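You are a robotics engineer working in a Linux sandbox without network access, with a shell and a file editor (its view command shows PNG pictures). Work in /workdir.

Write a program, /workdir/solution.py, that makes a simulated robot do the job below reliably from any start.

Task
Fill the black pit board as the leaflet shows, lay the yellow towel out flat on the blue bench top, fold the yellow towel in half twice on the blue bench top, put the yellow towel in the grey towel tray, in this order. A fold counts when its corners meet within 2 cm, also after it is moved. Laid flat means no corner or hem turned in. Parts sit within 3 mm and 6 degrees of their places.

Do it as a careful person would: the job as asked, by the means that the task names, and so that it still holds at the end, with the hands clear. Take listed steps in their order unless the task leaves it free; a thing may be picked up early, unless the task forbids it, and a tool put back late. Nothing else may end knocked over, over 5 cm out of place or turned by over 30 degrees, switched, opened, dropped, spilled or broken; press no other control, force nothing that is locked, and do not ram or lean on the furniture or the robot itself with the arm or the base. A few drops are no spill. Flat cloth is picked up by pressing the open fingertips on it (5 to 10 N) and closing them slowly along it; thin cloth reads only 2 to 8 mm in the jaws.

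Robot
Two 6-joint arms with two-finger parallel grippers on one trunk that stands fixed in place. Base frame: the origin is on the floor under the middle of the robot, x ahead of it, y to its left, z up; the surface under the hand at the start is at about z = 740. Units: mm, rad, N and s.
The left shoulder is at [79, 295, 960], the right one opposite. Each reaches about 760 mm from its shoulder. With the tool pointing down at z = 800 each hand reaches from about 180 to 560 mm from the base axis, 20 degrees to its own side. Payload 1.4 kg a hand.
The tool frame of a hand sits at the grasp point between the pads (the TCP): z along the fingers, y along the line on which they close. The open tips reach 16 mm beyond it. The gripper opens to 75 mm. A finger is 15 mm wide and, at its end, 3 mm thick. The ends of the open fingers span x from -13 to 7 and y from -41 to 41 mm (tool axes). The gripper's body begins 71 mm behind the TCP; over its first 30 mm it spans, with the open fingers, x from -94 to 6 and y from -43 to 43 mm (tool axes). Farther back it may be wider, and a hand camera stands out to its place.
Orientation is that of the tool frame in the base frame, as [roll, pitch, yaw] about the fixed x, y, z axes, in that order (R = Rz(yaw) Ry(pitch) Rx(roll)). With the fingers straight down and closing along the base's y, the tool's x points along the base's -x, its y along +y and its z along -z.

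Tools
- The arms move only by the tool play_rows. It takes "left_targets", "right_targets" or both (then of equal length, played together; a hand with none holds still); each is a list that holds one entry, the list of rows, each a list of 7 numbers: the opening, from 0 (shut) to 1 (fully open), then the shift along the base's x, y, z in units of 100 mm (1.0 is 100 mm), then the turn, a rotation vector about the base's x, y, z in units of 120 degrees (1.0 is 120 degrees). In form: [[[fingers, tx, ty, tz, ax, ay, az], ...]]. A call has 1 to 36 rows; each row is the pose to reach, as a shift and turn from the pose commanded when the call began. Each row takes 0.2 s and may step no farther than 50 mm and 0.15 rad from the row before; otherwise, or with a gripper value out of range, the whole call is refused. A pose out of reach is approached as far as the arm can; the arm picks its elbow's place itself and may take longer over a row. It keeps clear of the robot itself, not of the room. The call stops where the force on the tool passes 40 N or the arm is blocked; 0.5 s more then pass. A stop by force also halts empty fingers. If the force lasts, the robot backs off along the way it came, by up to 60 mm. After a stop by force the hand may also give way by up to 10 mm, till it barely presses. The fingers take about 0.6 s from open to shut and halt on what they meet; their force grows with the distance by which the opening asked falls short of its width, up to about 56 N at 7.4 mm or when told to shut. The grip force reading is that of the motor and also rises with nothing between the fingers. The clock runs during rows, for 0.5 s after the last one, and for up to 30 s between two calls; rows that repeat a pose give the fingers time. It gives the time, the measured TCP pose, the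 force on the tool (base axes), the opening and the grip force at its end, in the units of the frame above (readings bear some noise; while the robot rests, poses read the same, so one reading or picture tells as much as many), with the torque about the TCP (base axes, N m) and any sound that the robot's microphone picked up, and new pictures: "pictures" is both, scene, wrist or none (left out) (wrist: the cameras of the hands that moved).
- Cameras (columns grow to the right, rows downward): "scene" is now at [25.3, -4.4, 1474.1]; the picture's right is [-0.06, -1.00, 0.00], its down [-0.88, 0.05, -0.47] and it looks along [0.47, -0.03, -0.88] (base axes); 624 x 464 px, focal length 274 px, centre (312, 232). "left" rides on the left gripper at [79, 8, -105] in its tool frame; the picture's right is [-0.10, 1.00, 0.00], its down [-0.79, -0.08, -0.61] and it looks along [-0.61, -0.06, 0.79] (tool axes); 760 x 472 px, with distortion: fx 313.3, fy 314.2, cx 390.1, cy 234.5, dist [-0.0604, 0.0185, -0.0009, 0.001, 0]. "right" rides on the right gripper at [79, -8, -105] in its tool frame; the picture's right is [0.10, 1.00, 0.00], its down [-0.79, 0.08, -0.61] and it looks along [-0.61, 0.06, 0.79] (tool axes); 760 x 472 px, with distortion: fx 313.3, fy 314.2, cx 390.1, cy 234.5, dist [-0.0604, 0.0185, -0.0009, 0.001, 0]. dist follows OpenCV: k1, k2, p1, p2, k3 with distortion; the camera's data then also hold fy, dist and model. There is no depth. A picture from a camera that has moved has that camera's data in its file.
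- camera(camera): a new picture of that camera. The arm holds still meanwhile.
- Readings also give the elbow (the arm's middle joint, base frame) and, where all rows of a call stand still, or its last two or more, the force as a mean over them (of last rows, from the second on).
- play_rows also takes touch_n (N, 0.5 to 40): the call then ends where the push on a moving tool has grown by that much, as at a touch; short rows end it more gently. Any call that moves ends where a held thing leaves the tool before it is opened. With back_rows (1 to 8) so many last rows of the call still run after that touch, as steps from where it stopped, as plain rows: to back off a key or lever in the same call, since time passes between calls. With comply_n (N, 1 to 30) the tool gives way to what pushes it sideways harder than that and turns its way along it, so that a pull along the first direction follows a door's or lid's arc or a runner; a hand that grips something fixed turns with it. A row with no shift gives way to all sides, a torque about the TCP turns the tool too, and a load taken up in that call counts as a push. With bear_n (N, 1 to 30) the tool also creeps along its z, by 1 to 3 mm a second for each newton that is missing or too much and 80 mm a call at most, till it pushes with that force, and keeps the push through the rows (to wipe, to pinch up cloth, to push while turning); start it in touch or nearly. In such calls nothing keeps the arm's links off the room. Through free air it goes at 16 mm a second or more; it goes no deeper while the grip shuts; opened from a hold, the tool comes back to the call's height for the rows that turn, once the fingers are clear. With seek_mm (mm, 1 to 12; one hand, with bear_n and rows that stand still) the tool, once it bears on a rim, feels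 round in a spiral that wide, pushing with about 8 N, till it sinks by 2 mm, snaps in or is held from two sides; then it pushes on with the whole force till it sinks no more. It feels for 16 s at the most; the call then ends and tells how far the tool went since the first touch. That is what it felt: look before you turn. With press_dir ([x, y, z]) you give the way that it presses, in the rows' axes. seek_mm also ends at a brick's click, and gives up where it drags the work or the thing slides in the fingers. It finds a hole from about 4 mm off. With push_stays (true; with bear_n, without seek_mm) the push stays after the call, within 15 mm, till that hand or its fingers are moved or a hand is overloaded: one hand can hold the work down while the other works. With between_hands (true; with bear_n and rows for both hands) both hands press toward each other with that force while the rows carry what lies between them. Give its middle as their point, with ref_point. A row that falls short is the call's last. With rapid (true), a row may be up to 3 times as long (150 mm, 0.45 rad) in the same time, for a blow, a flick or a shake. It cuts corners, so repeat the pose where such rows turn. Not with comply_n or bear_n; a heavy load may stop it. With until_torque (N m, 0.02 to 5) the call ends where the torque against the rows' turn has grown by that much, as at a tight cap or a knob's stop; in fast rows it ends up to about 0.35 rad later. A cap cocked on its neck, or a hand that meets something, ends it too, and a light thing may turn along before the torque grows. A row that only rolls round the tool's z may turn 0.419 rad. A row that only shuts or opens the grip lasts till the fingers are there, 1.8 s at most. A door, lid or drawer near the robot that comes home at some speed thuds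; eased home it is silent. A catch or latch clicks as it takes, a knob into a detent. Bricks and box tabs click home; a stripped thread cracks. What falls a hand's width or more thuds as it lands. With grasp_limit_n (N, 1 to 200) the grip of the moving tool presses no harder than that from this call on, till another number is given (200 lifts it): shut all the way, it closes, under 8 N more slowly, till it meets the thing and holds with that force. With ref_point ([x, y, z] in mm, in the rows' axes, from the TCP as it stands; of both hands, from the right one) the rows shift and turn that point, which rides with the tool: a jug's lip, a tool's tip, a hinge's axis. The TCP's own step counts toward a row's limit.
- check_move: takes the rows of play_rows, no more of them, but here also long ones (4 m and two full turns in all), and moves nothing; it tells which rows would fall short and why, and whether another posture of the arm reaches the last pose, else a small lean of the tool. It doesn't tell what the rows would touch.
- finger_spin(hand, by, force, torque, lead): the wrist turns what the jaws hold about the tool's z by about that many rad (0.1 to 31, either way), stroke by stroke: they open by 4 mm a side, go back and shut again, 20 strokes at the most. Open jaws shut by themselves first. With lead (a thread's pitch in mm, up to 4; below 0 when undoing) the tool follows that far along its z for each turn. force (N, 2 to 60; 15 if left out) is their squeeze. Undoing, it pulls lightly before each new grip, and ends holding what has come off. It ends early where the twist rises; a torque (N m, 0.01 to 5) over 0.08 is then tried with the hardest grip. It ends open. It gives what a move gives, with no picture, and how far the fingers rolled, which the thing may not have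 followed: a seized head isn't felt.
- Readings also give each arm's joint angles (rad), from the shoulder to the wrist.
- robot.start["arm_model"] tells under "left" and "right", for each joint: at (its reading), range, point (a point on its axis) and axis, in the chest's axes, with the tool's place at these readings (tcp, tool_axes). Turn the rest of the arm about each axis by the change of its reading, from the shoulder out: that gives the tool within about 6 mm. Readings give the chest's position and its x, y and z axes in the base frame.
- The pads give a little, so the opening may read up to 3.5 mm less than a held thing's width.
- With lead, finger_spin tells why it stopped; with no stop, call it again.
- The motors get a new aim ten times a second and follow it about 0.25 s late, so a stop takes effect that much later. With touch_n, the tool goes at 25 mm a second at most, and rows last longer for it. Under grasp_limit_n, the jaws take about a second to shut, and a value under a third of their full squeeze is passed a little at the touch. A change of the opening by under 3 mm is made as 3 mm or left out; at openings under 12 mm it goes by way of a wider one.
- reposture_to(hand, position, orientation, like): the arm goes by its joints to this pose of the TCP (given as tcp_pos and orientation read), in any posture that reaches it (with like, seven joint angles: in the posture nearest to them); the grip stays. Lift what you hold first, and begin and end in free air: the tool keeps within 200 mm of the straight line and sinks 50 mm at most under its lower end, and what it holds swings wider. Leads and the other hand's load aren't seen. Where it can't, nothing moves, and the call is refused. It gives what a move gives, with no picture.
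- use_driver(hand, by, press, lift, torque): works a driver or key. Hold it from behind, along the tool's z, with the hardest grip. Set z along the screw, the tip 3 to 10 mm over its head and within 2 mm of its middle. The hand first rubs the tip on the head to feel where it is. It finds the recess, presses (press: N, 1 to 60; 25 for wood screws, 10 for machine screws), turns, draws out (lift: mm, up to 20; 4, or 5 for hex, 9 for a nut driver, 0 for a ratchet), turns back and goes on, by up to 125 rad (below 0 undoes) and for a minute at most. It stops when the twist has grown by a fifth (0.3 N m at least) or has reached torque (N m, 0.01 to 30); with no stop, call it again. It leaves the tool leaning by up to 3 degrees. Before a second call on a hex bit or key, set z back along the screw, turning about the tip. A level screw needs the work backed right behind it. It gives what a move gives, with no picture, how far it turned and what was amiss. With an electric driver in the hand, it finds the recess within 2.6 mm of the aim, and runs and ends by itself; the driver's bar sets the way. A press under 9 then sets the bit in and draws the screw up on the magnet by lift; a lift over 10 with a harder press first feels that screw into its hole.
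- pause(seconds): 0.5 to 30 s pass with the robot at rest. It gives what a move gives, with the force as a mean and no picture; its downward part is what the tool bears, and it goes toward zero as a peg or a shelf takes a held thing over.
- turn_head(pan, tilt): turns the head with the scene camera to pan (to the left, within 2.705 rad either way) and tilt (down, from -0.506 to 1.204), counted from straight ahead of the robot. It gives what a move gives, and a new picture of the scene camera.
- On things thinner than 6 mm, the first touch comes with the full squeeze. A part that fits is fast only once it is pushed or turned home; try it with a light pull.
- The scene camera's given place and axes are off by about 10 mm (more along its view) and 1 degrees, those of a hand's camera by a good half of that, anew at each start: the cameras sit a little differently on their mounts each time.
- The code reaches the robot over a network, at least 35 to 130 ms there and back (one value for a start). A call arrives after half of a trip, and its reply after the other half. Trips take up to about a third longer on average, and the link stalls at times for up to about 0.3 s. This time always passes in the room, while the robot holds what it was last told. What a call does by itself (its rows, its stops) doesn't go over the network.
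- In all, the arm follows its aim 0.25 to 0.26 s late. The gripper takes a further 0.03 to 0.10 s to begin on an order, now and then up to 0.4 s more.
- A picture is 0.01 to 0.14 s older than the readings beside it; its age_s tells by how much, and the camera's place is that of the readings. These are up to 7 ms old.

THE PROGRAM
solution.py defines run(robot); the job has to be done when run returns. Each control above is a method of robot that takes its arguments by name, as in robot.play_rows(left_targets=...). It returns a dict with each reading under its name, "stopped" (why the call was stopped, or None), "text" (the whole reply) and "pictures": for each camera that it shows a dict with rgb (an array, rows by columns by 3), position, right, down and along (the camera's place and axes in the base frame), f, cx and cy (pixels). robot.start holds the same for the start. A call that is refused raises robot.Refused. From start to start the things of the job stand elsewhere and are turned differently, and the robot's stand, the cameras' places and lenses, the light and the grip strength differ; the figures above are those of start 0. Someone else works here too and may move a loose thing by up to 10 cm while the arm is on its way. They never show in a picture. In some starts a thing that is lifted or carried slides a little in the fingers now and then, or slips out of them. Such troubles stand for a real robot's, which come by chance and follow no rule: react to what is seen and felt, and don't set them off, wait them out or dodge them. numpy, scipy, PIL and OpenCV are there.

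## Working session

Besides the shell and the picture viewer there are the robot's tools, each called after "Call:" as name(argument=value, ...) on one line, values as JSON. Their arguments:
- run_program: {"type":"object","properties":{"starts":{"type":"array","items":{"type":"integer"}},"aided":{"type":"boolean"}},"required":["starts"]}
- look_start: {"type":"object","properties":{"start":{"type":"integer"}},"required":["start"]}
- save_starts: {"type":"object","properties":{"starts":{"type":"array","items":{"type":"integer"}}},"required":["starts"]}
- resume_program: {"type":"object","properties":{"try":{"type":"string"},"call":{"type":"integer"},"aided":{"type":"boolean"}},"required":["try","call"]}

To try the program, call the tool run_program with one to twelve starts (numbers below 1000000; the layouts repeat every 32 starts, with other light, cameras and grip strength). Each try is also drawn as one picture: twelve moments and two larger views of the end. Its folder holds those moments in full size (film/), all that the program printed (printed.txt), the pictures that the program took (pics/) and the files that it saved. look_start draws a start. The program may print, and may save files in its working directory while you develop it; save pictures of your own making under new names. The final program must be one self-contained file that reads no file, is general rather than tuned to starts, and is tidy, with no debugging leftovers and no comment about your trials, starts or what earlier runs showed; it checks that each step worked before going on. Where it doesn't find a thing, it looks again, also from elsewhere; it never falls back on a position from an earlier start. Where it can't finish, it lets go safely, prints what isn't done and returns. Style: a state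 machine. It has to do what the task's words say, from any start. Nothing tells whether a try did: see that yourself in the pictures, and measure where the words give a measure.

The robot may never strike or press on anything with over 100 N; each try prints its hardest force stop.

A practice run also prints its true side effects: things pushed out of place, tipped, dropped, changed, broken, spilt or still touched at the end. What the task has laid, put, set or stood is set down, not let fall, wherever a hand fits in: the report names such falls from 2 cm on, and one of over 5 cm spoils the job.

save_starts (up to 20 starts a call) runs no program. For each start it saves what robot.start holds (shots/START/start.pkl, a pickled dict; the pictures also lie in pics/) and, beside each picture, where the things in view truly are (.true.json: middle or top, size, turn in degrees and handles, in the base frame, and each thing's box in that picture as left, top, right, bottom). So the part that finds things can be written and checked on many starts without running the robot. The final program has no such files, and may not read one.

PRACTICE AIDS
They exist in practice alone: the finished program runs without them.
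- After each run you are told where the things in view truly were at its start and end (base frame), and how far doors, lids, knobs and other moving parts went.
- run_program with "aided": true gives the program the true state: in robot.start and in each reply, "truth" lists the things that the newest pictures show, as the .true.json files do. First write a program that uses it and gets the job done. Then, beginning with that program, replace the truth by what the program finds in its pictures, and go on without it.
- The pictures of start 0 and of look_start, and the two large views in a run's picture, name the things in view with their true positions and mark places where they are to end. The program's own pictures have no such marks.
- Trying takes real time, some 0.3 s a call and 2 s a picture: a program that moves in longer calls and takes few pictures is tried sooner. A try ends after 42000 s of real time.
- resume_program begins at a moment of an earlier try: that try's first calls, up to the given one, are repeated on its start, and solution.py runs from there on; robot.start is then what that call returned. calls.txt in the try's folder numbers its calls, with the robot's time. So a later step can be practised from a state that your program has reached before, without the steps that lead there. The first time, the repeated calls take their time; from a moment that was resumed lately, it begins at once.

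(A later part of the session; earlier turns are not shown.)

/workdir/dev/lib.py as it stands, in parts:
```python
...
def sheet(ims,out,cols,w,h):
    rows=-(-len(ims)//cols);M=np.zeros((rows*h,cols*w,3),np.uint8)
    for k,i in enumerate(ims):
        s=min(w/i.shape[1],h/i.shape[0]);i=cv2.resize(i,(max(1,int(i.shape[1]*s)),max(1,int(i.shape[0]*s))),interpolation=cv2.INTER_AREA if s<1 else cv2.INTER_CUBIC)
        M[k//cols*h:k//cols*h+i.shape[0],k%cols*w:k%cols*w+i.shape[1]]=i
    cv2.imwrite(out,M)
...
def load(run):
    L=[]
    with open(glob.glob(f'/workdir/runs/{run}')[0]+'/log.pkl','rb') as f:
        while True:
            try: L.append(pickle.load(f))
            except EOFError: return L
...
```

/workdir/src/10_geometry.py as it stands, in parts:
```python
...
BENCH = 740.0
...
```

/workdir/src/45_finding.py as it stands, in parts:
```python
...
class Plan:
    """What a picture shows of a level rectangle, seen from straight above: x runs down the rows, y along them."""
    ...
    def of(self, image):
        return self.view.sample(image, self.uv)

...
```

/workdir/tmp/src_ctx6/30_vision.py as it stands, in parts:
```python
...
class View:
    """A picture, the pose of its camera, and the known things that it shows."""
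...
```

```bash
cd /workdir; for f in dev/hook.py dev/common.py dev/towel_log.py dev/short.py dev/lab.py dev/dry.py dev/state.py dev/show.sh dev/build.sh dev/sub.py dev/tips.py dev/pics.py dev/crops.py tmp/plan.py; do echo "## $f"; cat $f; done
```

```text
## dev/hook.py
import pickle, time, traceback, os
np.set_printoptions(precision=1, suppress=True, linewidth=200)
_t0=time.time();_LOG=[];_NOW=[0.0];_TRUTH={};_LAST=[None]
def say(*a):
    with open('log.txt','a') as f: f.write(' '.join(map(str,('%4.0f %5.1f #%d'%(time.time()-_t0,_NOW[0],len(_LOG)),*a)))+'\n')
_call=Rig.call
def _logged(self,control,**k):
    r=_call(self,control,**k);_NOW[0]=r.get('time',_NOW[0])
    for t in r.get('truth',[]): _TRUTH.setdefault(t['name'],[]).append(t)
    _LOG.append(1);_LAST[0]=r
    with open('log.pkl','ab') as f: pickle.dump((control,k,r,{h:dict(T=a.T,aim=a.aim,mount=a.mount,width=a.width,hold=a.hold) for h,a in self.arms.items()}),f)
    if r.get('stopped'): say('  stop:',r['stopped'])
    if 'leant' in r.get('text',''): say('  LEANT:',[l for l in r['text'].split('\n') if 'leant' in l])
    return r
Rig.call=_logged
## dev/common.py
START=int(os.getcwd().split('start')[-1].split('_')[0])
NAMES={'socket':'wheel nut socket'}
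def truth_of(name,near):
    c=[t for k,v in _TRUTH.items() if k.endswith(name) for t in v[-6:] if 'centre' in t][::-1]
    return min(c,key=lambda t:round(norm(np.array(t['centre'][:2])-near[:2])/20),default=None)
def traced(cls,name,after=None):
    f=getattr(cls,name)
    def g(self,*a,**k):
        t=time.process_time()
        try: r=f(self,*a,**k)
        except Trouble as e: say(name,'TROUBLE',e);raise
        m=after(self,r,*a,**k) if after else ''
        if m is not None: say(name,m)
        return r
    g.__name__=name;setattr(cls,name,g)
def hold_text(arm):
    if arm.held is None: return 'empty'
    return '%s w%.1f hold %s tilt %.1f'%(arm.hand[0],arm.width,arm.hold[:3,3].round(1),np.degrees(np.arctan2(arm.hold[0,2],-arm.hold[2,2])))
def on_board(part):
    b=_TRUTH['black pit board'][-1];B=pose(at_height(b['centre'],BENCH),rz(rad(b['yaw'])));t=truth_of(part.name,apply(B,part.seat[:3,3]))
    return (apply(inv(B),t['centre'])-part.seat[:3,3]).round(1),t['tilt'],b['centre'],b['yaw']
def seat_note(H,r,arm):
    p=H.scene.seated()[-1];v=H.rig.hand_view(arm);f=H.mover.refit_board(v,reach=0)
    if f: H.scene.board.T=f.T
    H.scene.things()
    return p.name,on_board(p) if _TRUTH else '',f and round(f.share,2),[(q.name[:3],None if s is None else round(s,2)) for q in H.scene.seated() for s in [H.at_home(v,q)]]
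traced(Handler,'locate',lambda H,r,p,a:(p.name,r and p.middle().round(),r and _TRUTH and (truth_of(p.name,p.middle()) or {}).get('centre')))
traced(Handler,'confirm',lambda H,r,p,a:None if r else 'FAILED')
traced(Handler,'bring_nearer');traced(Handler,'put_aside')
traced(Handler,'pick',lambda H,r,a,p,s:hold_text(a))
traced(Handler,'hand_over',lambda H,r,g,t,l:hold_text(t))
traced(Handler,'sight_seat',lambda H,r,a:(r,hold_text(a),apply(inv(H.scene.board.T),a.held.T[:3,3]).round(1)))
traced(Handler,'lower',lambda H,r,a,g:(round(r,1),a.force))
traced(Handler,'seat',seat_note);traced(Mover,'find_board',lambda M,r,a:M.scene.board.spot())
_cal=calibrate
def calibrate(a,s,b):
    m=_cal(a,s,b);say('calib',a.hand,norm(m.reshape(-1,6),axis=1),a.shift,b.spot()[0],[p.name for p in _J[0].scene.parts if p.T is None])
_J=[];_ji=Job.__init__
def _init(s,r): _ji(s,r);_J.append(s)
Job.__init__=_init
traced(Handler,'astray',lambda H,r,p:[q.name for q in r]);traced(Handler,'at_home',lambda H,r,v,p:None if r is None or r>.6 else (p.name,round(r,2)));traced(Job,'recover');traced(Job,'get_ready');traced(Job,'seat_part',lambda J,r:None);traced(Job,'uncover_part')
def print(*a):
    import sys,builtins
    e=sys.exc_info()[1];say('PRINT',*a,traceback.format_exc()[-600:] if e and not isinstance(e,Trouble) else '');builtins.print(*a)
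## dev/towel_log.py
def corners_now():
    t=_TRUTH['yellow towel'][-1];return np.array(t['own_corners'])+getattr(_J[0],'frame',0),t
def cs():
    if not _TRUTH: return ''
    J=_J[0];c=corners_now()[0];d=cdist(c,c)
    if d.max()<90:
        c=c[np.argsort(c[:,2])];return 'at %s rel %s GAP %.0f flat %.0f'%((c[0]-[0,0,740]).round().astype(int).tolist(),(c[1:]-c[0]).round().astype(int).tolist(),d.max(),cdist(c[:,:2],c[:,:2]).max())
    if np.sort(d,1)[:,1].max()<60:
        P=sorted({tuple(sorted((i,np.argsort(d[i])[1]),key=lambda k:c[k,2])) for i in range(4)},key=lambda p:-c[p[0],1])
        return 'pairs '+' '.join('%s+%s'%((c[a]-[0,0,740]).round().astype(int).tolist(),(c[b]-c[a]).round().astype(int).tolist()) for a,b in P)
    return str((c-[0,0,740]).round().astype(int).tolist())
def towel_note(label):
    J=_J[0];P=J.scene.towel
    if not P: return say(label,'no towel')
    q=P.quad();m='%s area %.3f sides %s flaw %.0f q01 %s'%(label,P.area/SHEET**2,norm(sides_of(q),axis=1).round().astype(int),P.flaw(),q[:2,:2].round().astype(int).tolist())
    if _TRUTH: m+=' | open %.2f %s'%(corners_now()[1]['lies_open'],cs())
    say(m.replace(', ',','))
def sty(T):
    h=bearing(np.cross(T[:3,1],UP));return '%d/%d/%d'%(round(math.degrees(h)),round(math.degrees(math.asin(T[:3,2]@level(h)))),round(math.degrees(math.asin(T[2,1]))))
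def _ends(P): return (apply(P[-1],[0,0,16.2])-[0,0,740]).round().astype(int)
traced(Stroker,'displacement',lambda S,r,a,p,reach:(a.hand[0],r[0][:2],round(float(r[1]),2)))
traced(Stroker,'pinch',lambda S,r,paths,m:([(a.hand[0],_ends(P[:1])[:2],sty(P[0]),sty(P[-1]),a.width,(tips_of(a)-apply(P[1 if m.swept else 0],[0,0,16.2])).round()) for a,P in paths.items()],cs()))
traced(Stroker,'carry',lambda S,r,paths,*a,**k:([(a.hand[0],_ends(P),(a.T[:3,3]-P[-1][:3,3]).round(),a.width) for a,P in paths.items()],cs()))
_rel=Stroker.release
def _release(S,o): say('letgo',[(a.hand[0],_ends([a.T]),a.width) for a in S.pinching],cs());[S.rig.hand_view(a) for a in S.pinching if o==END.release];_rel(S,o)
Stroker.release=_release
traced(Spreader,'slide_tray',lambda F,r,s:s);traced(Spreader,'draw_near');traced(Spreader,'make_room',lambda F,r:(r[0].middle[:2],round(r[0].turn,1),r[1][:2]))
traced(Job,'see_towel',lambda J,r:towel_note('>'+r.__name__))
## dev/short.py
LAYINGS_ALLOWED,SETBACKS_ALLOWED=5,8
if START%2: STACK=STACK._replace(opening=50,swept=22,rolls=(20,45))
_st=Job.stow
def _stow(J):
    _st(J);J.see_towel();a=J.handler.by_nearness(J.scene.towel.middle)[0];room=J.mover.room(a)
    for T in J.mover.viewpoints(a,J.scene.towel.middle-[40,0,0],(200,260,330),leans=(30,45,60)):
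        if room(T)>25: J.mover.travel(a,T);J.rig.hand_view(a);break
    J.LAST=True;return J.put_tray_back
_stow.__name__='stow';Job.stow=_stow
_lo=Job.lay_out
def _lay(J): return None if getattr(J,'LAST',0) else _lo(J)
_lay.__name__='lay_out';Job.lay_out=_lay
## dev/lab.py
def run(robot):
  try:
    G=globals();G['robot']=robot
    q=open('/workdir/dev/queue.txt').read().split('\n');open('/workdir/dev/queue.txt','w').write('\n'.join(q[1:]));G['LINE']=q[0];say('LINE',LINE)
    exec(compile(open('/workdir/dev/variant.py').read(),'variant','exec'),G)
  except Exception: say(traceback.format_exc())
def restore(run,folds=0,way=None):
    global J,F,S,K,L,R
    st=pickle.load(open(f'/workdir/runs/{run}/state.pkl','rb'));J=Job(robot);F=J.folder;S=J.scene;K=F.stroker;L,R=J.arms['left'],J.arms['right']
    for h,d in st['arms'].items(): J.arms[h].__dict__.update(d);J.arms[h].opening=J.arms[h].width
    J.rig.head_error,S.bench.T,S.board.T,J.frame=st['head'],st['bench'],st['board'],st['frame'];J.folds,J.way=folds,way;J.stage=J.see_towel
def seated(*names):
    for p in S.parts:
        if any(n in p.name for n in names): p.seat=pose(p.seats[0])
def seat(name):
    J.survey();p=[p for p in S.parts if name in p.name][0];J.handler.inspect(p,J.handler.picker(p));J.handler.seat(J.handler.fetch(p))
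def steps(n):
    for _ in range(n):
        s=J.see_towel()
        if s==J.put_tray_back: break
        s()
    else: J.see_towel()
    peek(J.handler.by_nearness(S.towel.middle)[0],S.towel.middle-[40,0,0])
def peek(a,target):
    room=J.mover.room(a)
    for T in J.mover.viewpoints(a,target,(200,260,330),leans=(30,45,60)):
        if room(T)>25: J.rig.play({a:J.mover.way(a,T,20)},rest=1,trust=.5);return J.rig.hand_view(a)
## dev/dry.py
"""dry.py RUN CALL line... : runs the lab's variants against a robot that follows perfectly and shows the logged head picture"""
import sys,os,pickle,copy
run,call=sys.argv[1],int(sys.argv[2]);s=int(run.split('start')[1])
os.makedirs(f'/workdir/tmp/rp_start{s}',exist_ok=True);os.chdir(f'/workdir/tmp/rp_start{s}')
exec(open('/workdir/solution.py').read())
run=sys.argv[1];Fh=open(f'/workdir/runs/{run}/log.pkl','rb');LG=[pickle.load(Fh)[2] for _ in range(call+1)][-2:]
class Dry:
    class Refused(Exception): pass
    def __init__(s): s.start=LG[0];s.r=copy.deepcopy({k:v for k,v in LG[0].items() if k!='pictures'})
    def camera(s,camera): return dict(LG[1],pictures={camera:LG[1]['pictures']['scene']})
    def play_rows(s,**k):
        for h in SIDE:
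            if h+'_targets' in k:
                w=np.array(k[h+'_targets'][0][-1]);s.r[h+'_tcp_pos']=np.array(s.r[h+'_tcp_pos'])+100*w[1:4];s.r[h+'_gripper_width']=max(7,75*w[0])
                s.r[h+'_orientation']=(Rotation.from_rotvec(w[4:]*rad(120))*Rotation.from_euler('xyz',s.r[h+'_orientation'])).as_euler('xyz')
        return dict(s.r,stopped=None)
import builtins
for LINE in sys.argv[3:]:
    for f in ('log.pkl','log.txt'):
        if os.path.exists(f): os.remove(f)
    robot=Dry();_J.clear()
    try: exec(open('/workdir/dev/variant.py').read());builtins.print('OK',LINE,[l.split('leeway')[1].strip() for l in open('log.txt') if 'leeway' in l])
    except Exception: builtins.print('FAIL',LINE,traceback.format_exc()[-700:],open('log.txt').read()[-300:])
open('/workdir/dev/queue.txt','w').write('\n'.join(sys.argv[3:])+'\n')
## dev/state.py
"""state.py RUN : replays the run's get_ready and calibrate_arms offline, writes runs/RUN/state.pkl"""
import sys,os,pickle
run=sys.argv[1];D='/workdir/runs/'+run;s=int(run.split('start')[1])
os.makedirs(f'/workdir/tmp/rp_start{s}',exist_ok=True);os.chdir(f'/workdir/tmp/rp_start{s}')
for f in ('log.pkl','log.txt'):
    if os.path.exists(f): os.remove(f)
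src=open(D+'/solution.py').read();exec(src)
F=open(D+'/log.pkl','rb')
class R:
    class Refused(Exception): pass
    start=pickle.load(open(f'/workdir/shots/{s%32}/start.pkl','rb'))
    def __getattr__(self,n):
        def f(**k):
            c,kk,r,_=pickle.load(F);assert c==n,(c,n);return r
        return f
J=Job(R());J.get_ready();J.calibrate_arms();S=J.scene
pickle.dump(dict(arms={h:dict(offsets=a.offsets,sag=a.sag,shift=a.shift,mount=a.mount) for h,a in J.arms.items()},head=J.rig.head_error,bench=S.bench.T,board=S.board.T,frame=(S.board.spot()[0]-truth_of('pit board',S.board.spot()[0])['centre'])*[1,1,0]),open(D+'/state.pkl','wb'))
print(open('log.txt').read())
## dev/show.sh
#!/bin/bash
# show.sh RUN [exclude-regex] [width]
sed -E 's/np\.float64\(([^)]*)\)/\1/g; s/array\(//g; s/\]\)/]/g; s/ +/ /g; s/ wheel nut//g; s/\.0([], ])/\1/g' /workdir/runs/$1/log.txt | grep -vE "${2:-^$}" | cut -c1-${3:-170}
## dev/build.sh
#!/bin/bash
# build.sh [dev files...] : concatenates src (+ dev additions) into solution.py
cd /workdir
python - "$@" <<'P'
import glob,sys
parts=[open(f).read().strip('\n') for f in sorted(glob.glob('src/[0-9]*.py'))+sys.argv[1:]]
open('solution.py','w').write('\n\n\n'.join(parts)+'\n')
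compile(open('solution.py').read(),'solution.py','exec')
P
## dev/sub.py
def sub(f,a,b):
    f='/workdir/'+f;s=open(f).read();assert s.count(a)==1,(f,s.count(a),a);open(f,'w').write(s.replace(a,b))
def span(f,a,b,new):
    """replace from the start of a up to the start of b"""
    f='/workdir/'+f;s=open(f).read();assert s.count(a)==1,(f,s.count(a),a);i=s.index(a);j=s.index(b,i+1) if b else len(s);open(f,'w').write(s[:i]+new+s[j:])
## dev/tips.py
"""tips.py RUN hand lo hi : fingertip centre, style, aim and corners after each call"""
exec(open('/workdir/dev/lib.py').read())
run,h,lo,hi=sys.argv[1],sys.argv[2],int(sys.argv[3]),int(sys.argv[4]);L=load(run)
def sty(T):
    b=bearing(np.cross(T[:3,1],UP));return '%.0f/%.1f/%.1f'%(math.degrees(b),math.degrees(math.asin(T[:3,2]@unit(np.cross(T[:3,1],UP)))),math.degrees(math.asin(T[2,1])))
for n in range(lo,hi+1):
    c,k,r,st=L[n-1];T=st[h]['T'];t=[x for x in r.get('truth',[]) if x['name']=='yellow towel']
    print(n,c[:4],len(k.get(h+'_targets',[[]])[0]),k.get('bear_n',''),(apply(T,[0,0,16.2])-[0,0,740]).round(1),sty(T),'w',st[h]['width'],r.get(h+'_ft_force'),(np.array(t[0]['own_corners'])-[0,0,740]).astype(int).tolist() if t else '')
## dev/pics.py
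"""pics.py cols run:call ... : the pictures of those (1-based) log entries; run:a-b for a range"""
exec(open('/workdir/dev/lib.py').read())
ims=[];cols=int(sys.argv[1]);C={}
for a in sys.argv[2:]:
    run,n=a.split(':');L=C.setdefault(run,None) or load(run);C[run]=L;lo,hi=(n.split('-')*2)[:2] if '-' in n else (n,n)
    for k in range(int(lo),int(hi)+1):
        for name,p in L[k-1][2].get('pictures',{}).items():
            im=p['rgb'][...,::-1];im=(im if name=='scene' else im[::-1,::-1]).copy();cv2.putText(im,f'{run[-3:]} #{k} {name}',(4,22),0,.8,(0,255,255),2);ims.append(im)
W=1600//cols;sheet(ims,'/workdir/tmp/a.png',cols,W,int(W*.62));print(len(ims))
## dev/crops.py
"""crops.py cols run:call ... : like pics.py, cropped round the yellow"""
exec(open('/workdir/dev/lib.py').read())
ims=[];cols=int(sys.argv[1]);C={}
for a in sys.argv[2:]:
    run,n=a.split(':');L=C.setdefault(run,None) or load(run);C[run]=L;lo,hi=(n.split('-')*2)[:2] if '-' in n else (n,n)
    for k in range(int(lo),min(len(L),int(hi))+1):
        for name,p in L[k-1][2].get('pictures',{}).items():
            m=cv2.erode((yellow(View(p,pose()))>.5).astype(np.uint8),np.ones((5,5)));ys,xs=np.nonzero(m);im=p['rgb'][...,::-1]
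            if len(ys): im=im[max(0,ys.min()-20):ys.max()+20,max(0,xs.min()-20):xs.max()+20]
            im=(im if name=='scene' else im[::-1,::-1]).copy();s=400/max(im.shape[:2]);im=cv2.resize(im,None,fx=s,fy=s,interpolation=cv2.INTER_CUBIC)
            cv2.putText(im,f'{run[:3]} #{k} {name}',(4,18),0,.6,(255,255,255),2);ims.append(im)
sheet(ims,'/workdir/tmp/a.png',cols,400,340);print(len(ims))
## tmp/plan.py
exec(open('/workdir/dev/fake.py').read())
H=pickle.load(open('/workdir/tmp/heaps.pkl','rb'))
def full(n):
    M=world(n);S=M.scene;used=[]
    for p in S.parts:
        s=[q for q in p.seats if not any(norm(q-u)<1 for u in used)][0];used.append(s);p.seat=pose(s)
    if S.tray.T is None: S.tray.T=S.tray.at({13:[600,-480],29:[560,-480],9:[640,-280],20:[705,-289]}[n],0)
    p,t,pk,T=max([h for k,h in H.items() if k%32==n],key=lambda h:h[2]);S.find_towel(View(p,T))
    S.towel.rim+= [*(np.array(t['own_corners'][1][:2])-S.towel.rim[cdist(S.towel.rim[:,:2],[t['own_corners'][1][:2]]).argmin(),:2]),0]
    return M
def style(T):
    h=bearing(np.cross(T[:3,1],UP));return round(math.degrees(h)),round(math.degrees(math.asin(T[:3,2]@level(h)))),round(math.degrees(math.asin(T[2,1])))
def brief(r): return r and '%.1f '%r.cost+' '.join(a.hand[0]+str(style(P[0]))+str(style(P[-1])) for a,P in r.paths.items()).replace(', ',',')
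if __name__=='__main__':
  for n in map(int,sys.argv[1:] or range(32)):
    M=full(n);F=Folder(Stroker(M));P=Spreader(F);t0=time.time()
    try: place,shift=P.make_room()
    except Trouble as e: print(n,e,'%.0fs'%(time.time()-t0));continue
    M.scene.tray.T=shifted(M.scene.tray.T,shift);t1=time.time()-t0
    q=square(place.middle,place.turn);c,sb,way=F.scheme(q);ahead=level(place.turn);strip=q[[0,1,1,0]]+np.outer([0,0,150,150],ahead)+sb*ahead
    stack=np.where(np.array([1,0,0,1])[:,None]==(way>0),strip,(strip+strip[[1,0,3,2]])/2)
    _,a,b=M.scene.towel.hems()[0];s=P.spreading(a,b,place)
    print(n,'%.0fs'%t1,place.middle[:2].astype(int),round(math.degrees(place.turn)),shift[:2].astype(int) if shift.any() else '',sb,way,'|1: %.1f'%F.first_fold(q,sb,way).cost,'|2:',brief(F.second_fold(strip,way)),'|3:',brief(F.stowing(stack,way)),'|s',s and '%.1f'%s.cost,flush=True)
```

```bash
cd /workdir; dev/show.sh 035_start259 'sight_seat|lower|locate|pick|hand_over' 210 | tail -42; python dev/crops.py 4 035_start259:230-330
```

```text
1279 347.8 #286 >lay_out area 0.439 sides [167 240 228 176] flaw 31 q01 [[439,117],[384,-41]] | open 0.46 [[478,90,3],[395,43,3],[625,-65,3],[523,160,5]]
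1283 347.8 #286 make_room ([355., 70.], 0, [0., 0.])
1300 357.2 #288 displacement ('r', [-0., 5.], 0.02)
1361 367.6 #293 letgo [('r', [395, 27, 17], 0.0)] [[471, 90, 3], [388, 44, 4], [622, -65, 3], [524, 163, 6]]
1378 371.2 #295 pinch TROUBLE a pinch has not taken the layers it should
1378 371.2 #295 draw_near TROUBLE a pinch has not taken the layers it should
1378 371.2 #295 PRINT Setback: a pinch has not taken the layers it should. 
1380 372.2 #296 recover 
1393 376 #298 >lay_out area 0.447 sides [173 246 230 176] flaw 33 q01 [[440,118],[374,-42]] | open 0.47 [[470,90,3],[391,43,4],[622,-65,3],[524,163,6]]
1397 376 #298 make_room ([355., 70.], 0, [0., 0.])
1429 385.4 #300 displacement ('l', [-2.5, -2.5], 0.02)
1523 392.8 #305 letgo [('l', [392, 18, 27], 0.0)] [[451, 101, 3], [386, 42, 4], [621, -65, 3], [527, 167, 5]]
1559 396.4 #307 pinch TROUBLE a pinch has not taken the layers it should
1559 396.4 #307 draw_near TROUBLE a pinch has not taken the layers it should
1559 396.4 #307 PRINT Setback: a pinch has not taken the layers it should. 
1564 397.4 #308 recover 
1579 401 #310 >lay_out area 0.455 sides [170 242 231 184] flaw 32 q01 [[430,116],[375,-45]] | open 0.48 [[450,100,3],[388,41,4],[621,-65,3],[527,167,5]]
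1584 401 #310 make_room ([355., 70.], 0, [0., 0.])
1623 411.2 #312 displacement ('l', [-0., -0.], 0.02)
1717 418.4 #317 letgo [('l', [392, 18, 25], 0.0)] [[450, 100, 3], [385, 42, 4], [621, -65, 3], [527, 167, 5]]
1749 421.8 #319 pinch TROUBLE a pinch has not taken the layers it should
1749 421.8 #319 draw_near TROUBLE a pinch has not taken the layers it should
1749 421.8 #319 PRINT Setback: a pinch has not taken the layers it should. 
1753 423 #320 recover 
1769 426.9 #322 >lay_out area 0.457 sides [169 243 232 186] flaw 33 q01 [[429,115],[374,-46]] | open 0.48 [[450,99,3],[387,40,4],[621,-65,3],[527,167,5]]
1773 426.9 #322 make_room ([355., 70.], 0, [0., 0.])
1808 436.6 #324 displacement ('l', [-2.5, -0. ], 0.01)
1894 443.9 #329 letgo [('l', [389, 17, 28], 0.0)] [[449, 96, 3], [382, 39, 3], [620, -64, 3], [528, 169, 5]]
1925 447.4 #331 pinch TROUBLE a pinch has not taken the layers it should
1925 447.4 #331 draw_near TROUBLE a pinch has not taken the layers it should
1925 447.4 #331 PRINT Setback: a pinch has not taken the layers it should. 
1928 448.4 #332 recover 
1940 452.1 #334 >lay_out area 0.460 sides [170 245 235 187] flaw 35 q01 [[428,113],[370,-47]] | open 0.48 [[449,96,3],[384,37,4],[620,-64,3],[528,169,5]]
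1944 452.1 #334 make_room ([355., 70.], 0, [0., 0.])
1988 467.3 #337 displacement ('l', [ 5., -10.], 0.02)
1990 467.3 #338 displacement ('r', [-0. , 2.5], 0.02)
2117 476.3 #343 letgo [('l', [605, -53, 13], 3.8), ('r', [404, 30, 19], 7.4)] [[440, 101, 8], [382, 27, 7], [617, -65, 3], [544, 180, 4]]
2154 484.5 #345 pinch TROUBLE a pinch has not taken the layers it should
2154 484.5 #345 PRINT Setback: a pinch has not taken the layers it should. 
2156 485.4 #346 recover 
2164 489.6 #348 >lay_out area 0.485 sides [173 244 250 191] flaw 38 q01 [[425,118],[373,-47]] | open 0.50 [[440,102,5],[382,27,7],[623,-65,3],[544,180,4]]
2168 492 #350 PRINT Not done: the towel is not folded twice; the towel is not in the tray, or the tray is not back in its place. 
26
```

View /workdir/tmp/a.png

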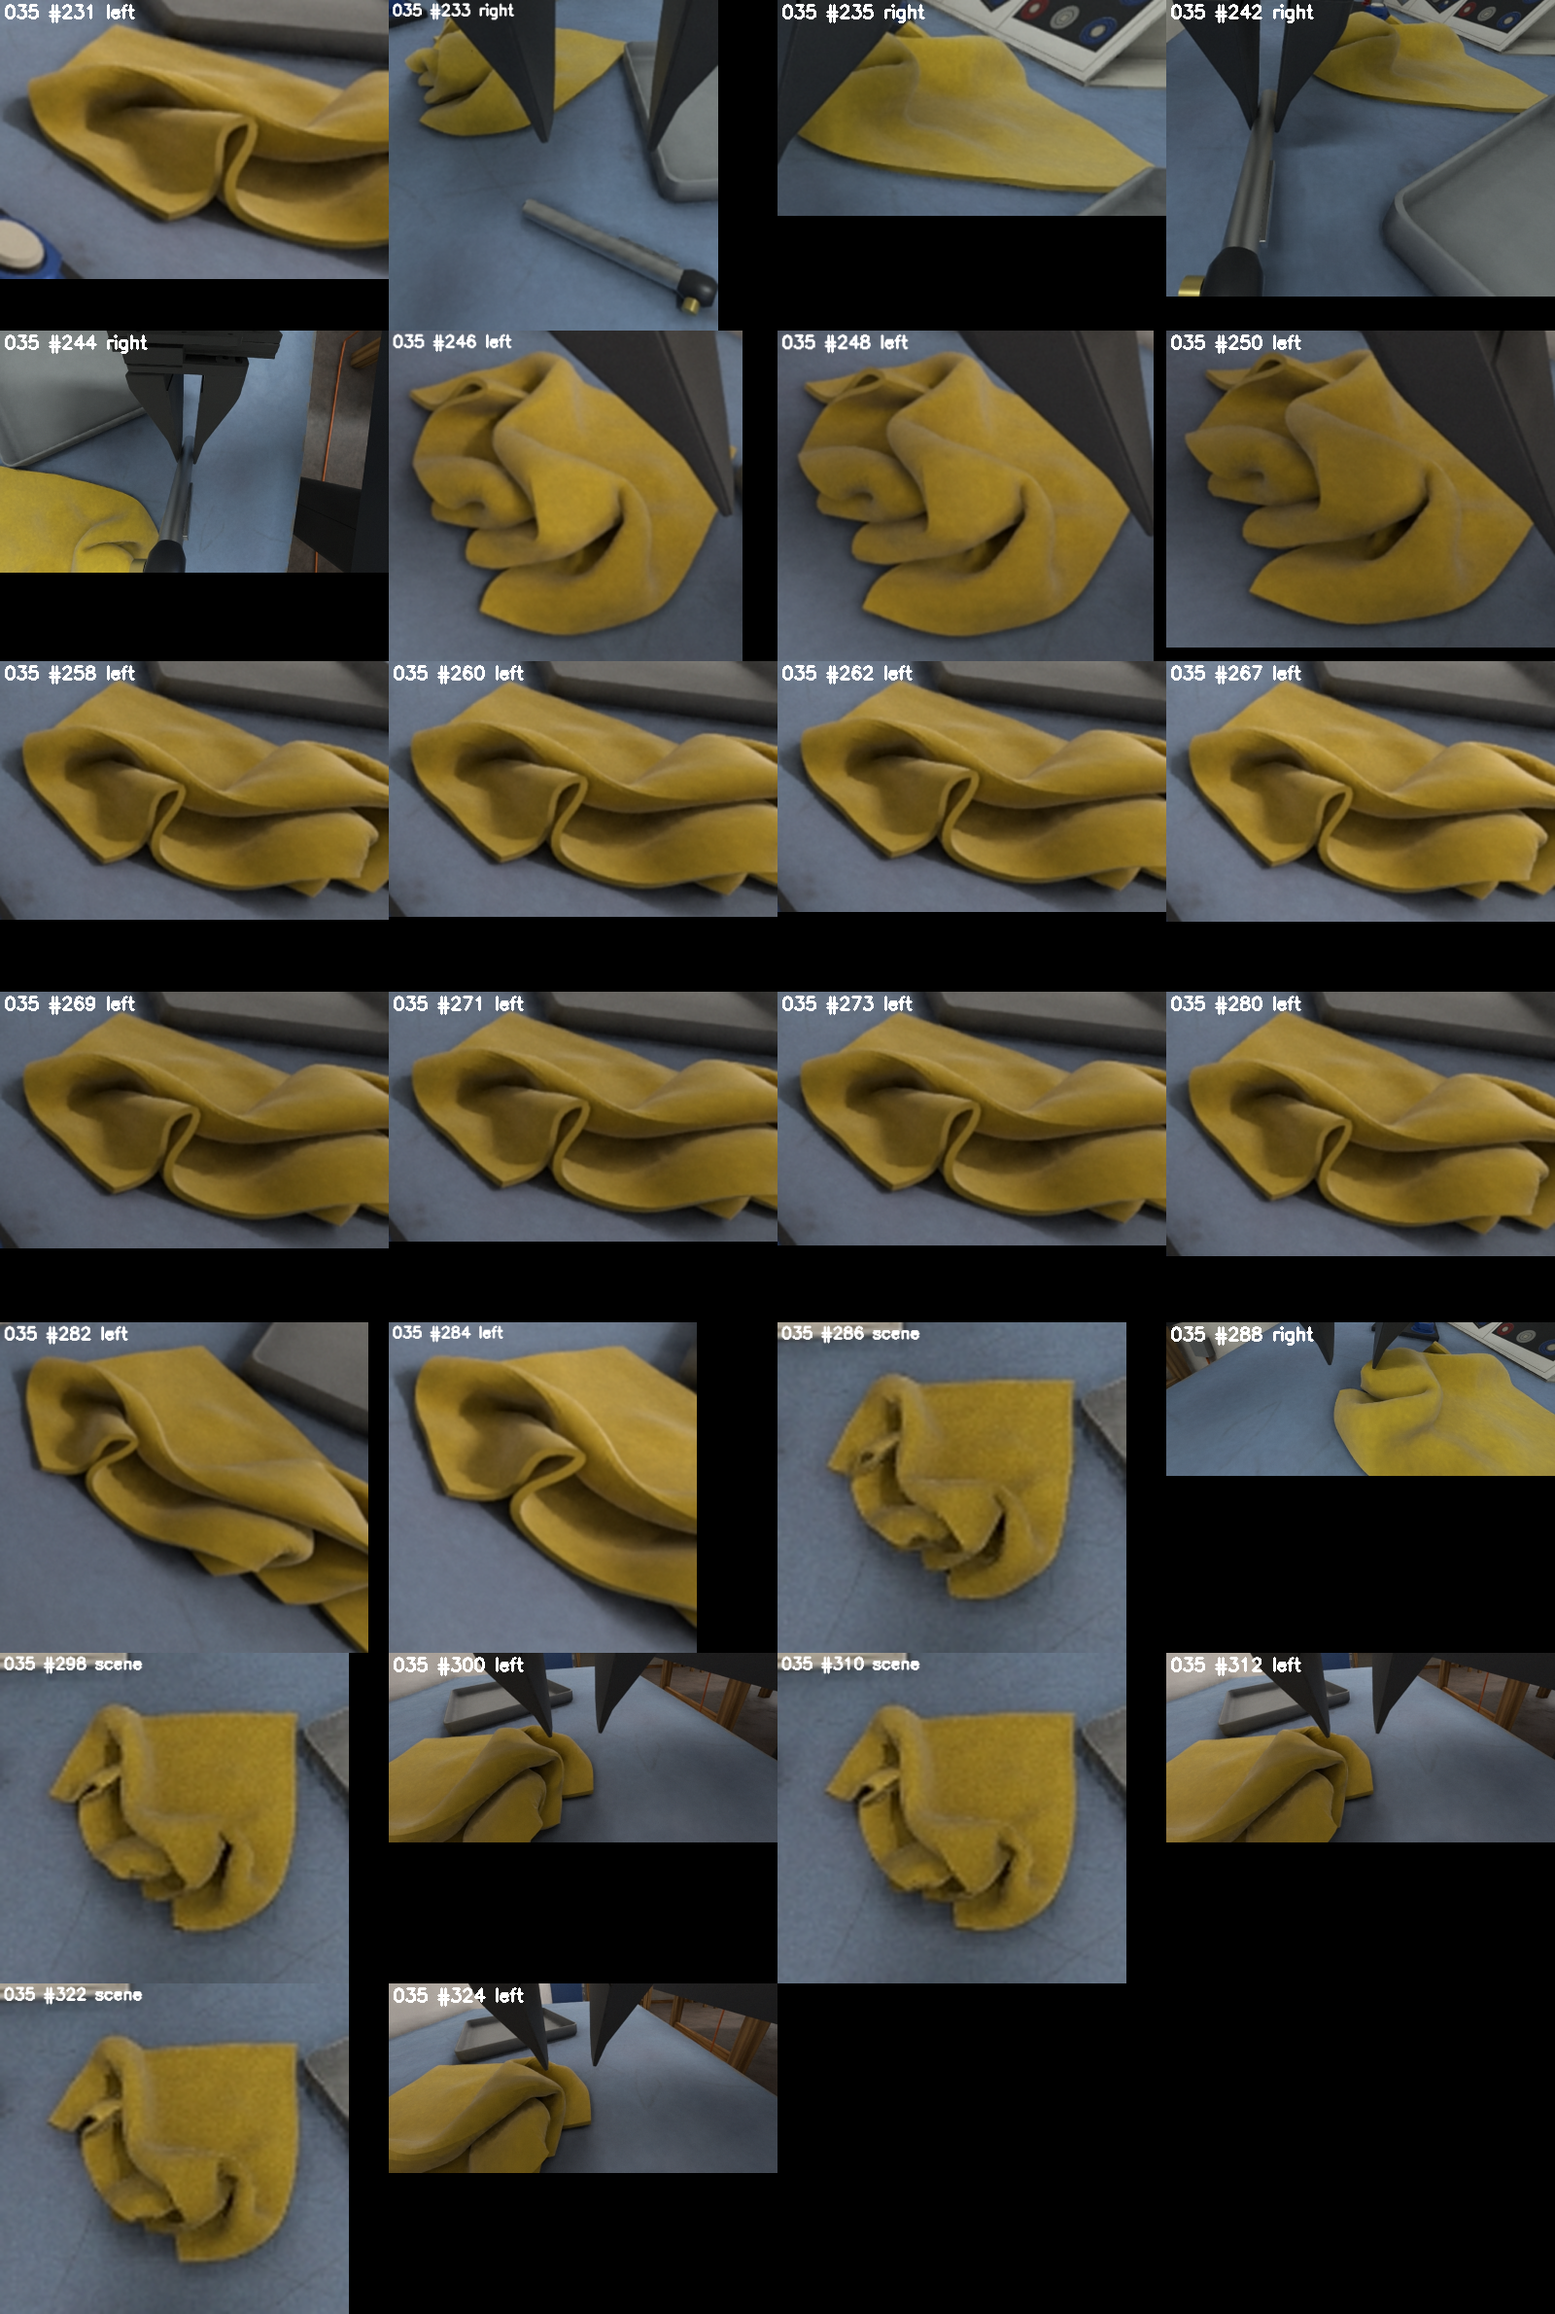

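```bash
cd /workdir; cat dev/fake.py | head -40; cat > tmp/heapsheet.py <<'E'
exec(open('/workdir/dev/fake.py').read())
H=pickle.load(open('/workdir/tmp/heaps.pkl','rb'));ims=[]
for n in range(32):
    p,t,pk,T=max([h for k,h in H.items() if k%32==n],key=lambda h:h[2]);v=View(p,T);c=np.array(t['own_corners']);m=c.mean(0)
    pl=Plan(v,m-170,m+170,BENCH+4,340/260);im=np.ascontiguousarray(pl.of(p['rgb'].astype(np.float32)).astype(np.uint8)[::-1,::-1,::-1])
    for i,q in enumerate(c):
        u=(259-(q[:2]-pl.low)/pl.cell)[::-1].astype(int);cv2.circle(im,tuple(map(int,u)),3,(0,0,255),1);cv2.putText(im,'%d:%d'%(i,q[2]-740),(int(u[0])+5,int(u[1])),0,.35,(255,255,255),1)
    cv2.putText(im,'%d %s %s'%(n,c[1,:2].astype(int),c[2,:2].astype(int)),(2,254),0,.42,(255,255,255),1);ims.append(im)
sheet(ims,'/workdir/tmp/a.png',6,260,260)
E
python tmp/heapsheet.py
```

```text
"""offline planning world from the truth of a layout"""
import re
exec(open('/workdir/dev/lib.py').read())
def layout(s):
    T={}
    for f in sorted(glob.glob(f'/workdir/shots/{s}/pics/*.true.json')):
        for t in json.load(open(f))['things']: T[(t['name'],tuple(np.round(np.array(t.get('centre',[0]))/30)))]=t
    for run in glob.glob(f'/workdir/runs/007_start{s}'):
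        for c,k,r,st in load(os.path.basename(run)):
            for t in r.get('truth',[]): T[(t['name'],tuple(np.round(np.array(t.get('centre',[0]))/30)))]=t
    return list(T.values())
class FakeRobot:
    Refused=ValueError
    def __init__(s,n): s.start=pickle.load(open(f'/workdir/shots/{n}/start.pkl','rb'))
def put(arm,T): arm.read=arm.aim=arm.reading_at(T);arm.angles=angles_for(arm.hand,arm.read)
def world(n):
    rig=Rig(FakeRobot(n));S=Scene();M=Mover(rig,S);names={'socket':'wheel nut socket','valve tool':'green valve tool','paint marker':'orange paint marker','pressure tester':'tyre pressure tester'}
    L=layout(n);S.bench.T=pose([570,[t for t in L if "board" in t["name"]][0]["centre"][1]-260,740]);S.truth={t['name']:t for t in L}
    for t in L:
        nm=t['name']
        if nm=='blue bench top': S.bench.T=pose(t['top'])
        if nm=='black pit board': S.board.T=S.board.at(t['centre'],rad(t['yaw']))
        if nm=='grey towel tray': S.tray.T=S.tray.at(t['centre'],rad(t['yaw']))
        if nm=='leaflet': S.leaflet.T=S.leaflet.at(t['centre'],rad(t['yaw']+90))
        if nm=='yellow towel':
            c=np.array(t['corners']+t['own_corners']);m=at_height(c.mean(0),740);foot=(c-m)*[1,1,0]
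            S.heap=Thing('towel',[Solid(np.vstack([foot,.5*foot+[0,0,65]]))]);S.heap.T=pose(m)
        for p in S.parts:
            if names.get(p.name,p.name)==nm and p.T is None and not any(q.T is not None and norm(q.middle()-t['centre'])<20 for q in S.parts):
                p.T=p.at(t['centre'],rad(t['yaw']+(90 if isinstance(p,Pen) else 0)));break
    if S.leaflet.T is None:
        far=apply(S.board.T,[[i*118,j*74,0] for i in(-1,1) for j in(-1,1)])[:,0].max();S.leaflet.T=S.leaflet.at([far+130,S.board.T[1,3]],0)
    for h,a in rig.arms.items(): put(a,aside(h))
    return M
```

View /workdir/tmp/a.png

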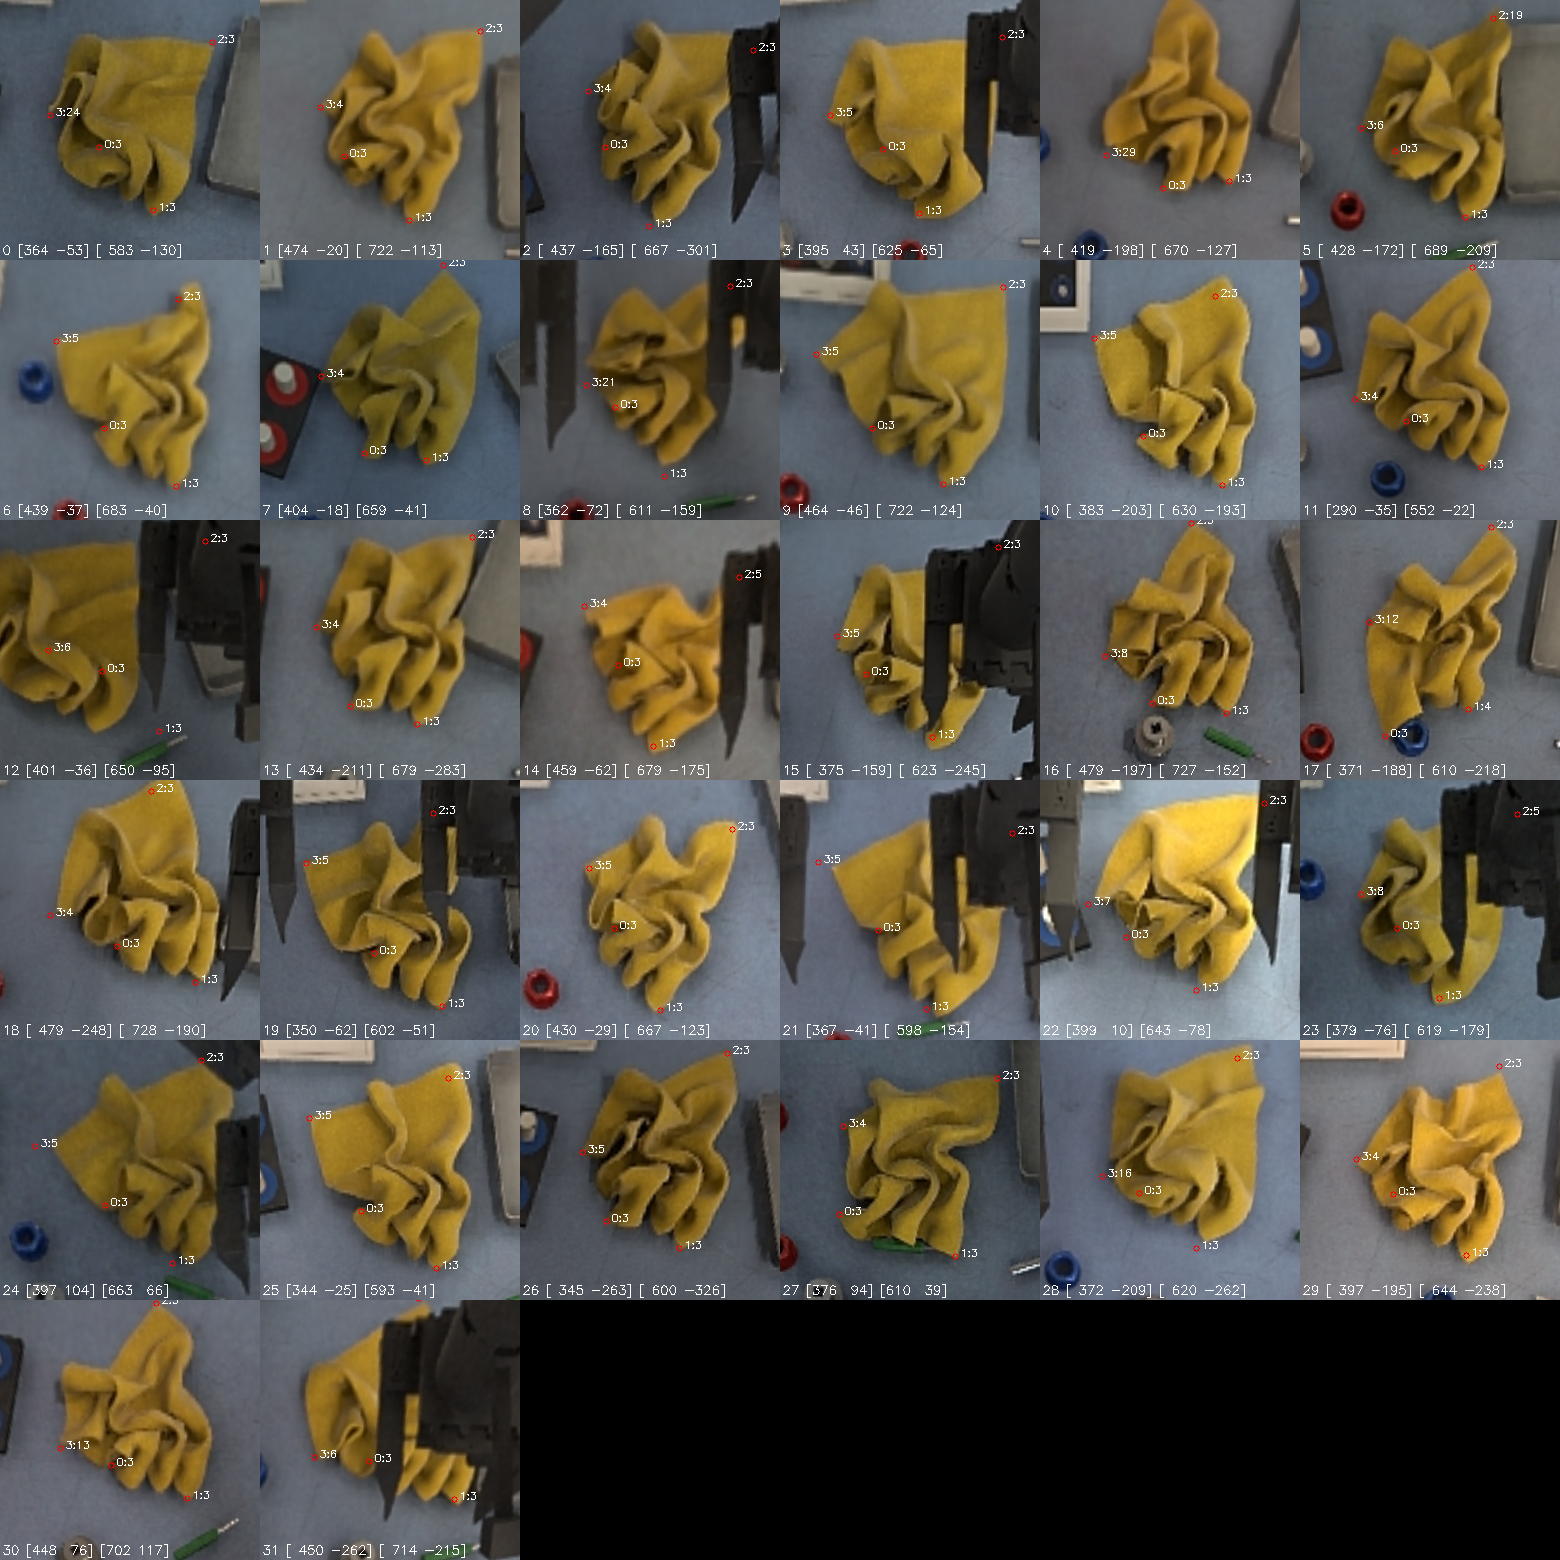

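```bash
cd /workdir; cat dev/ex7.py | cut -c1-260; ls runs | tr '\n' ' '
```

```text
START=int(os.getcwd().split('start')[-1].split('_')[0])
def towel(mover,label,hands=()):
    rig=mover.rig;rig.head_view()
    t=_TRUTH['yellow towel'][-1];c=np.array(t['own_corners'])+mover.shift
    say(label,'open',t['lies_open'],'top',t['top_z'],c.round().astype(int).tolist(),'sides',norm(c-np.roll(c,1,0),axis=1).round())
    for a in hands: rig.hand_view(a)
    return c
def tip(p,heading,lean,z=0):
    return shifted(tool(at_height(p,BENCH+z),heading,rad(lean))@pose([-6.5*np.clip(lean/15,-.85,1),0,-16.2]),0)
def state(arms): return [(a.hand[0],round(float(apply(a.T,[6.5,0,16.2])[2]-BENCH),1),a.width,a.force.tolist()) for a in arms]

def pinch(mover,goals,opening,force=5,rows=2):
    rig=mover.rig
    for a,T in goals.items():
        a.opening=opening
        try: mover.travel(a,shifted(T,UP*45),margin=15,but=(mover.scene.heap,),rest=0)
        except Trouble as e: say('no way',strain(a,T));rig.straight({a:shifted(T,UP*45)})
    rig.settle({a:shifted(T,UP*20) for a,T in goals.items()},tries=1)
    rig.settle({a:shifted(T,UP*12) for a,T in goals.items()},tries=1)
    rig.send({a:[a.aim]*5 for a in goals},bear_n=force,press_dir=[0,0,-1])
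    rig.grip({a:0 for a in goals},rows,bear_n=force,press_dir=[0,0,-1]);say('  shut',state(goals),[(apply(inv(T)@a.T,[0,0,16])-[0,0,16]).round(1) for a,T in goals.items()])
    rig.play({a:[shifted(a.true(a.aim),UP*35)] for a in goals},0.4)
    for a in goals: a.aim=a.read
def release(mover,arms,opening=30):
    rig=mover.rig
    rig.grip({a:opening for a in arms},2)
    rig.straight({a:shifted(a.true(a.aim),UP*60) for a in arms},0.5)
def along(rig,paths,speed,**k):
    P={}
    for a,path in paths.items():
        pts=[a.true(a.aim)]+path;P[a]=[T for A,B in zip(pts,pts[1:]) for T in line(A,B,4)]
    s=rig.play(P,speed,**k);say('  moved',state(paths))
def rolled(T,n,deg):
    p=apply(T,[0,0,14]);return pose(p)@pose(R=rotm(np.cross(UP,n)*rad(deg)))@pose(-p)@T
def run(robot):
  try:
    mover=setup(robot);S=mover.scene;rig=mover.rig;L,R=mover.arms['left'],mover.arms['right']
    mover.shift=(S.board.spot()[0]-truth_of('pit board',S.board.spot()[0])['centre'])*[1,1,0]
    V=START//32;yc,x0,half=45,325,130
    R.opening=0;mover.travel(R,tip([345,0],rad(90),10,60));along(rig,{R:[tip([345,0],rad(90),10,3),tip([330,-200],rad(90),10,3),tip([330,-200],rad(90),10,80)]},.6)
    for p in S.parts[5:]: p.T=None
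    c=towel(mover,'start')
    def inward(k): return unit((unit(c[(k+1)%4]-c[k])+unit(c[k-1]-c[k]))*[1,1,0])
    u=unit((c[2]-c[1])*[1,1,0]);pinch(mover,{L:tip(c[1]+u*14,bearing(u),30)},40)
    along(rig,{L:[tip([400,20],rad(-20),30,50),tip([275,110],rad(-25),30,110)]},0.5)
    c=towel(mover,'dragged');S.heap=None
    w=inward(2);pinch(mover,{R:tip(c[2]+w*22,rad(45),25)},40)
    def pair(x,z,half=half): return {L:tip([x,yc+half],rad(-25),33,z),R:tip([x,yc-half],rad(25),33,z)}
    def go(keys,speed,**k): along(rig,{a:[pair(*key)[a] for key in keys] for a in (L,R)},speed,**k)
    def lay():
        go([(x0+60,200,half-15),(x0-35,300,half)],0.7,rest=2);towel(mover,'hanging')
        go([(x0-20,262),(x0+50,190),(x0+160,90),(x0+245,28),(x0+272,12)],0.55,trust=.7)
        release(mover,[L,R],40);mover.park();return towel(mover,'flat')
    c=lay()
    if V%2==0 or _TRUTH['yellow towel'][-1]['lies_open']<.97:
        pinch(mover,{L:tip(c[1]+inward(1)*22,rad(-10),28),R:tip(c[2]+inward(2)*22,rad(10),28)},40);half=norm(c[1]-c[2])/2-15;c=lay()
    a,b=(c[1]+c[0])/2,(c[2]+c[3])/2;u=unit((b-a)*[1,1,0]);hd=bearing(u);inset=[25,25,45,45,25,25,25,25][V];op=[40,40,40,40,28,28,55,55][V];roll=35*(V%2)
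    G={L:tip(a+u*inset,hd,28),R:tip(b-u*inset,hd+math.pi,30)}
    pinch(mover,G,op);n=np.cross(u,UP)
    def both(keys,speed,**k): along(rig,{q:[rolled(shifted(T,n*x+UP*z),n,r) for x,z,r in keys] for q,T in G.items()},speed,**k)
    both([(0,90,0),(-25,160,0)],0.5,rest=1);towel(mover,'ridge')
    both([(-5,132,0),(35,98,roll/3),(90,48,roll*.7),(135,20,roll),(150,14,roll)],0.4,trust=.7);towel(mover,'over',[L])
    release(mover,[L,R],22);mover.park();c=towel(mover,'once');say('MISS1 along',(c[1]-c[0])@-n,(c[2]-c[3])@-n,'across',(c[1]-c[0])@u,(c[2]-c[3])@u)
    m=c.mean(0)+n*[70,70,70,70,70,70,55,85][V];u=unit((c[2]+c[3]-c[0]-c[1])*[1,1,0]);hd=bearing(np.cross(UP,u));n1=n
    G={R:tip(m,hd,[15,15,0,0,15,15,15,15][V])};pinch(mover,G,[50,50,50,50,70,70,50,50][V],6);n=u
    both([(0,90,0),(-60,175,0)],0.5,rest=1);towel(mover,'ridge2',[R])
    both([(-50,140,0),(-5,103,roll/3),(50,55,roll*.7),(95,27,roll),(115,20,roll)],0.4,trust=.7);towel(mover,'over2',[R])
    release(mover,[R],28);mover.park();c=towel(mover,'twice');say('MISS2',cdist(c[:,:2],c[:,:2]).max(),((c-c.mean(0))@np.array([n,n1]).T).round().tolist())
    mover.look_at(L,c.mean(0),(220,280))
    mover.step_aside(L);o=c.mean(0);d=unit(n+n1)
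    spot,hd,back=[(o+n*112+n1*70,hd,n),(o+d*32,bearing(-d),-d),(o+n*70+n1*70,hd,n),(o+n*112+n1*70,hd,n)][V%4]
    T=tip(spot,hd,15);pinch(mover,{R:T},[60,60,70,75][V%4],8)
    tc=S.tray.spot()[0];reach=[105,160,50,105][V%4];end=tc+back*[40,65,0,40][V%4]
    def at(s,z): return tip(end+back*s,hd,28,z)
    along(rig,{R:[shifted(T,UP*(reach+40)),at(-reach-15,reach+70)]},.5,rest=1);towel(mover,'carried',[R])
    along(rig,{R:[at(-reach-15,reach+15),at(-reach*.7,reach*.7),at(-reach*.25,reach*.3+10),at(0,24)]},.4,trust=.7)
    release(mover,[R],45);mover.park();c=towel(mover,'tray');say('MISS3',cdist(c[:,:2],c[:,:2]).max(),((c-c.mean(0))@np.array([n,n1]).T).round().tolist())
    mover.look_at(R,tc,(260,320))
  except Exception: say(traceback.format_exc())
002_start1 004_start1 005_start17 005_start2 005_start26 006_start0 007_start0 007_start1 007_start10 007_start13 007_start17 007_start20 007_start26 007_start29 007_start30 007_start6 007_start7 007_start9 008_start1 008_start2 008_start30 009_start1 009_start2 010_start1 010_start10 010_start33 010_start43 011_start1 011_start129 011_start161 011_start193 011_start225 011_start33 011_start65 011_start97 012_start10 013_start36 013_start43 013_start59 013_start69 013_start74 014_start100 014_start101 014_start106 014_start107 014_start112 014_start123 015_start132 015_start139 015_start153 015_start170 015_start186 015_start209 015_start219 016_start1 016_start33 016_start65 017_start1 018_start1 019_start1 020_start1 021_start1 022_start1 023_start1 024_start1 025_start1 026_start1 027_start1 028_start1 029_start1 030_start1 031_start1 032_start1 033_start1 034_start1 035_start259 035_start264 035_start273 035_start278 
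```

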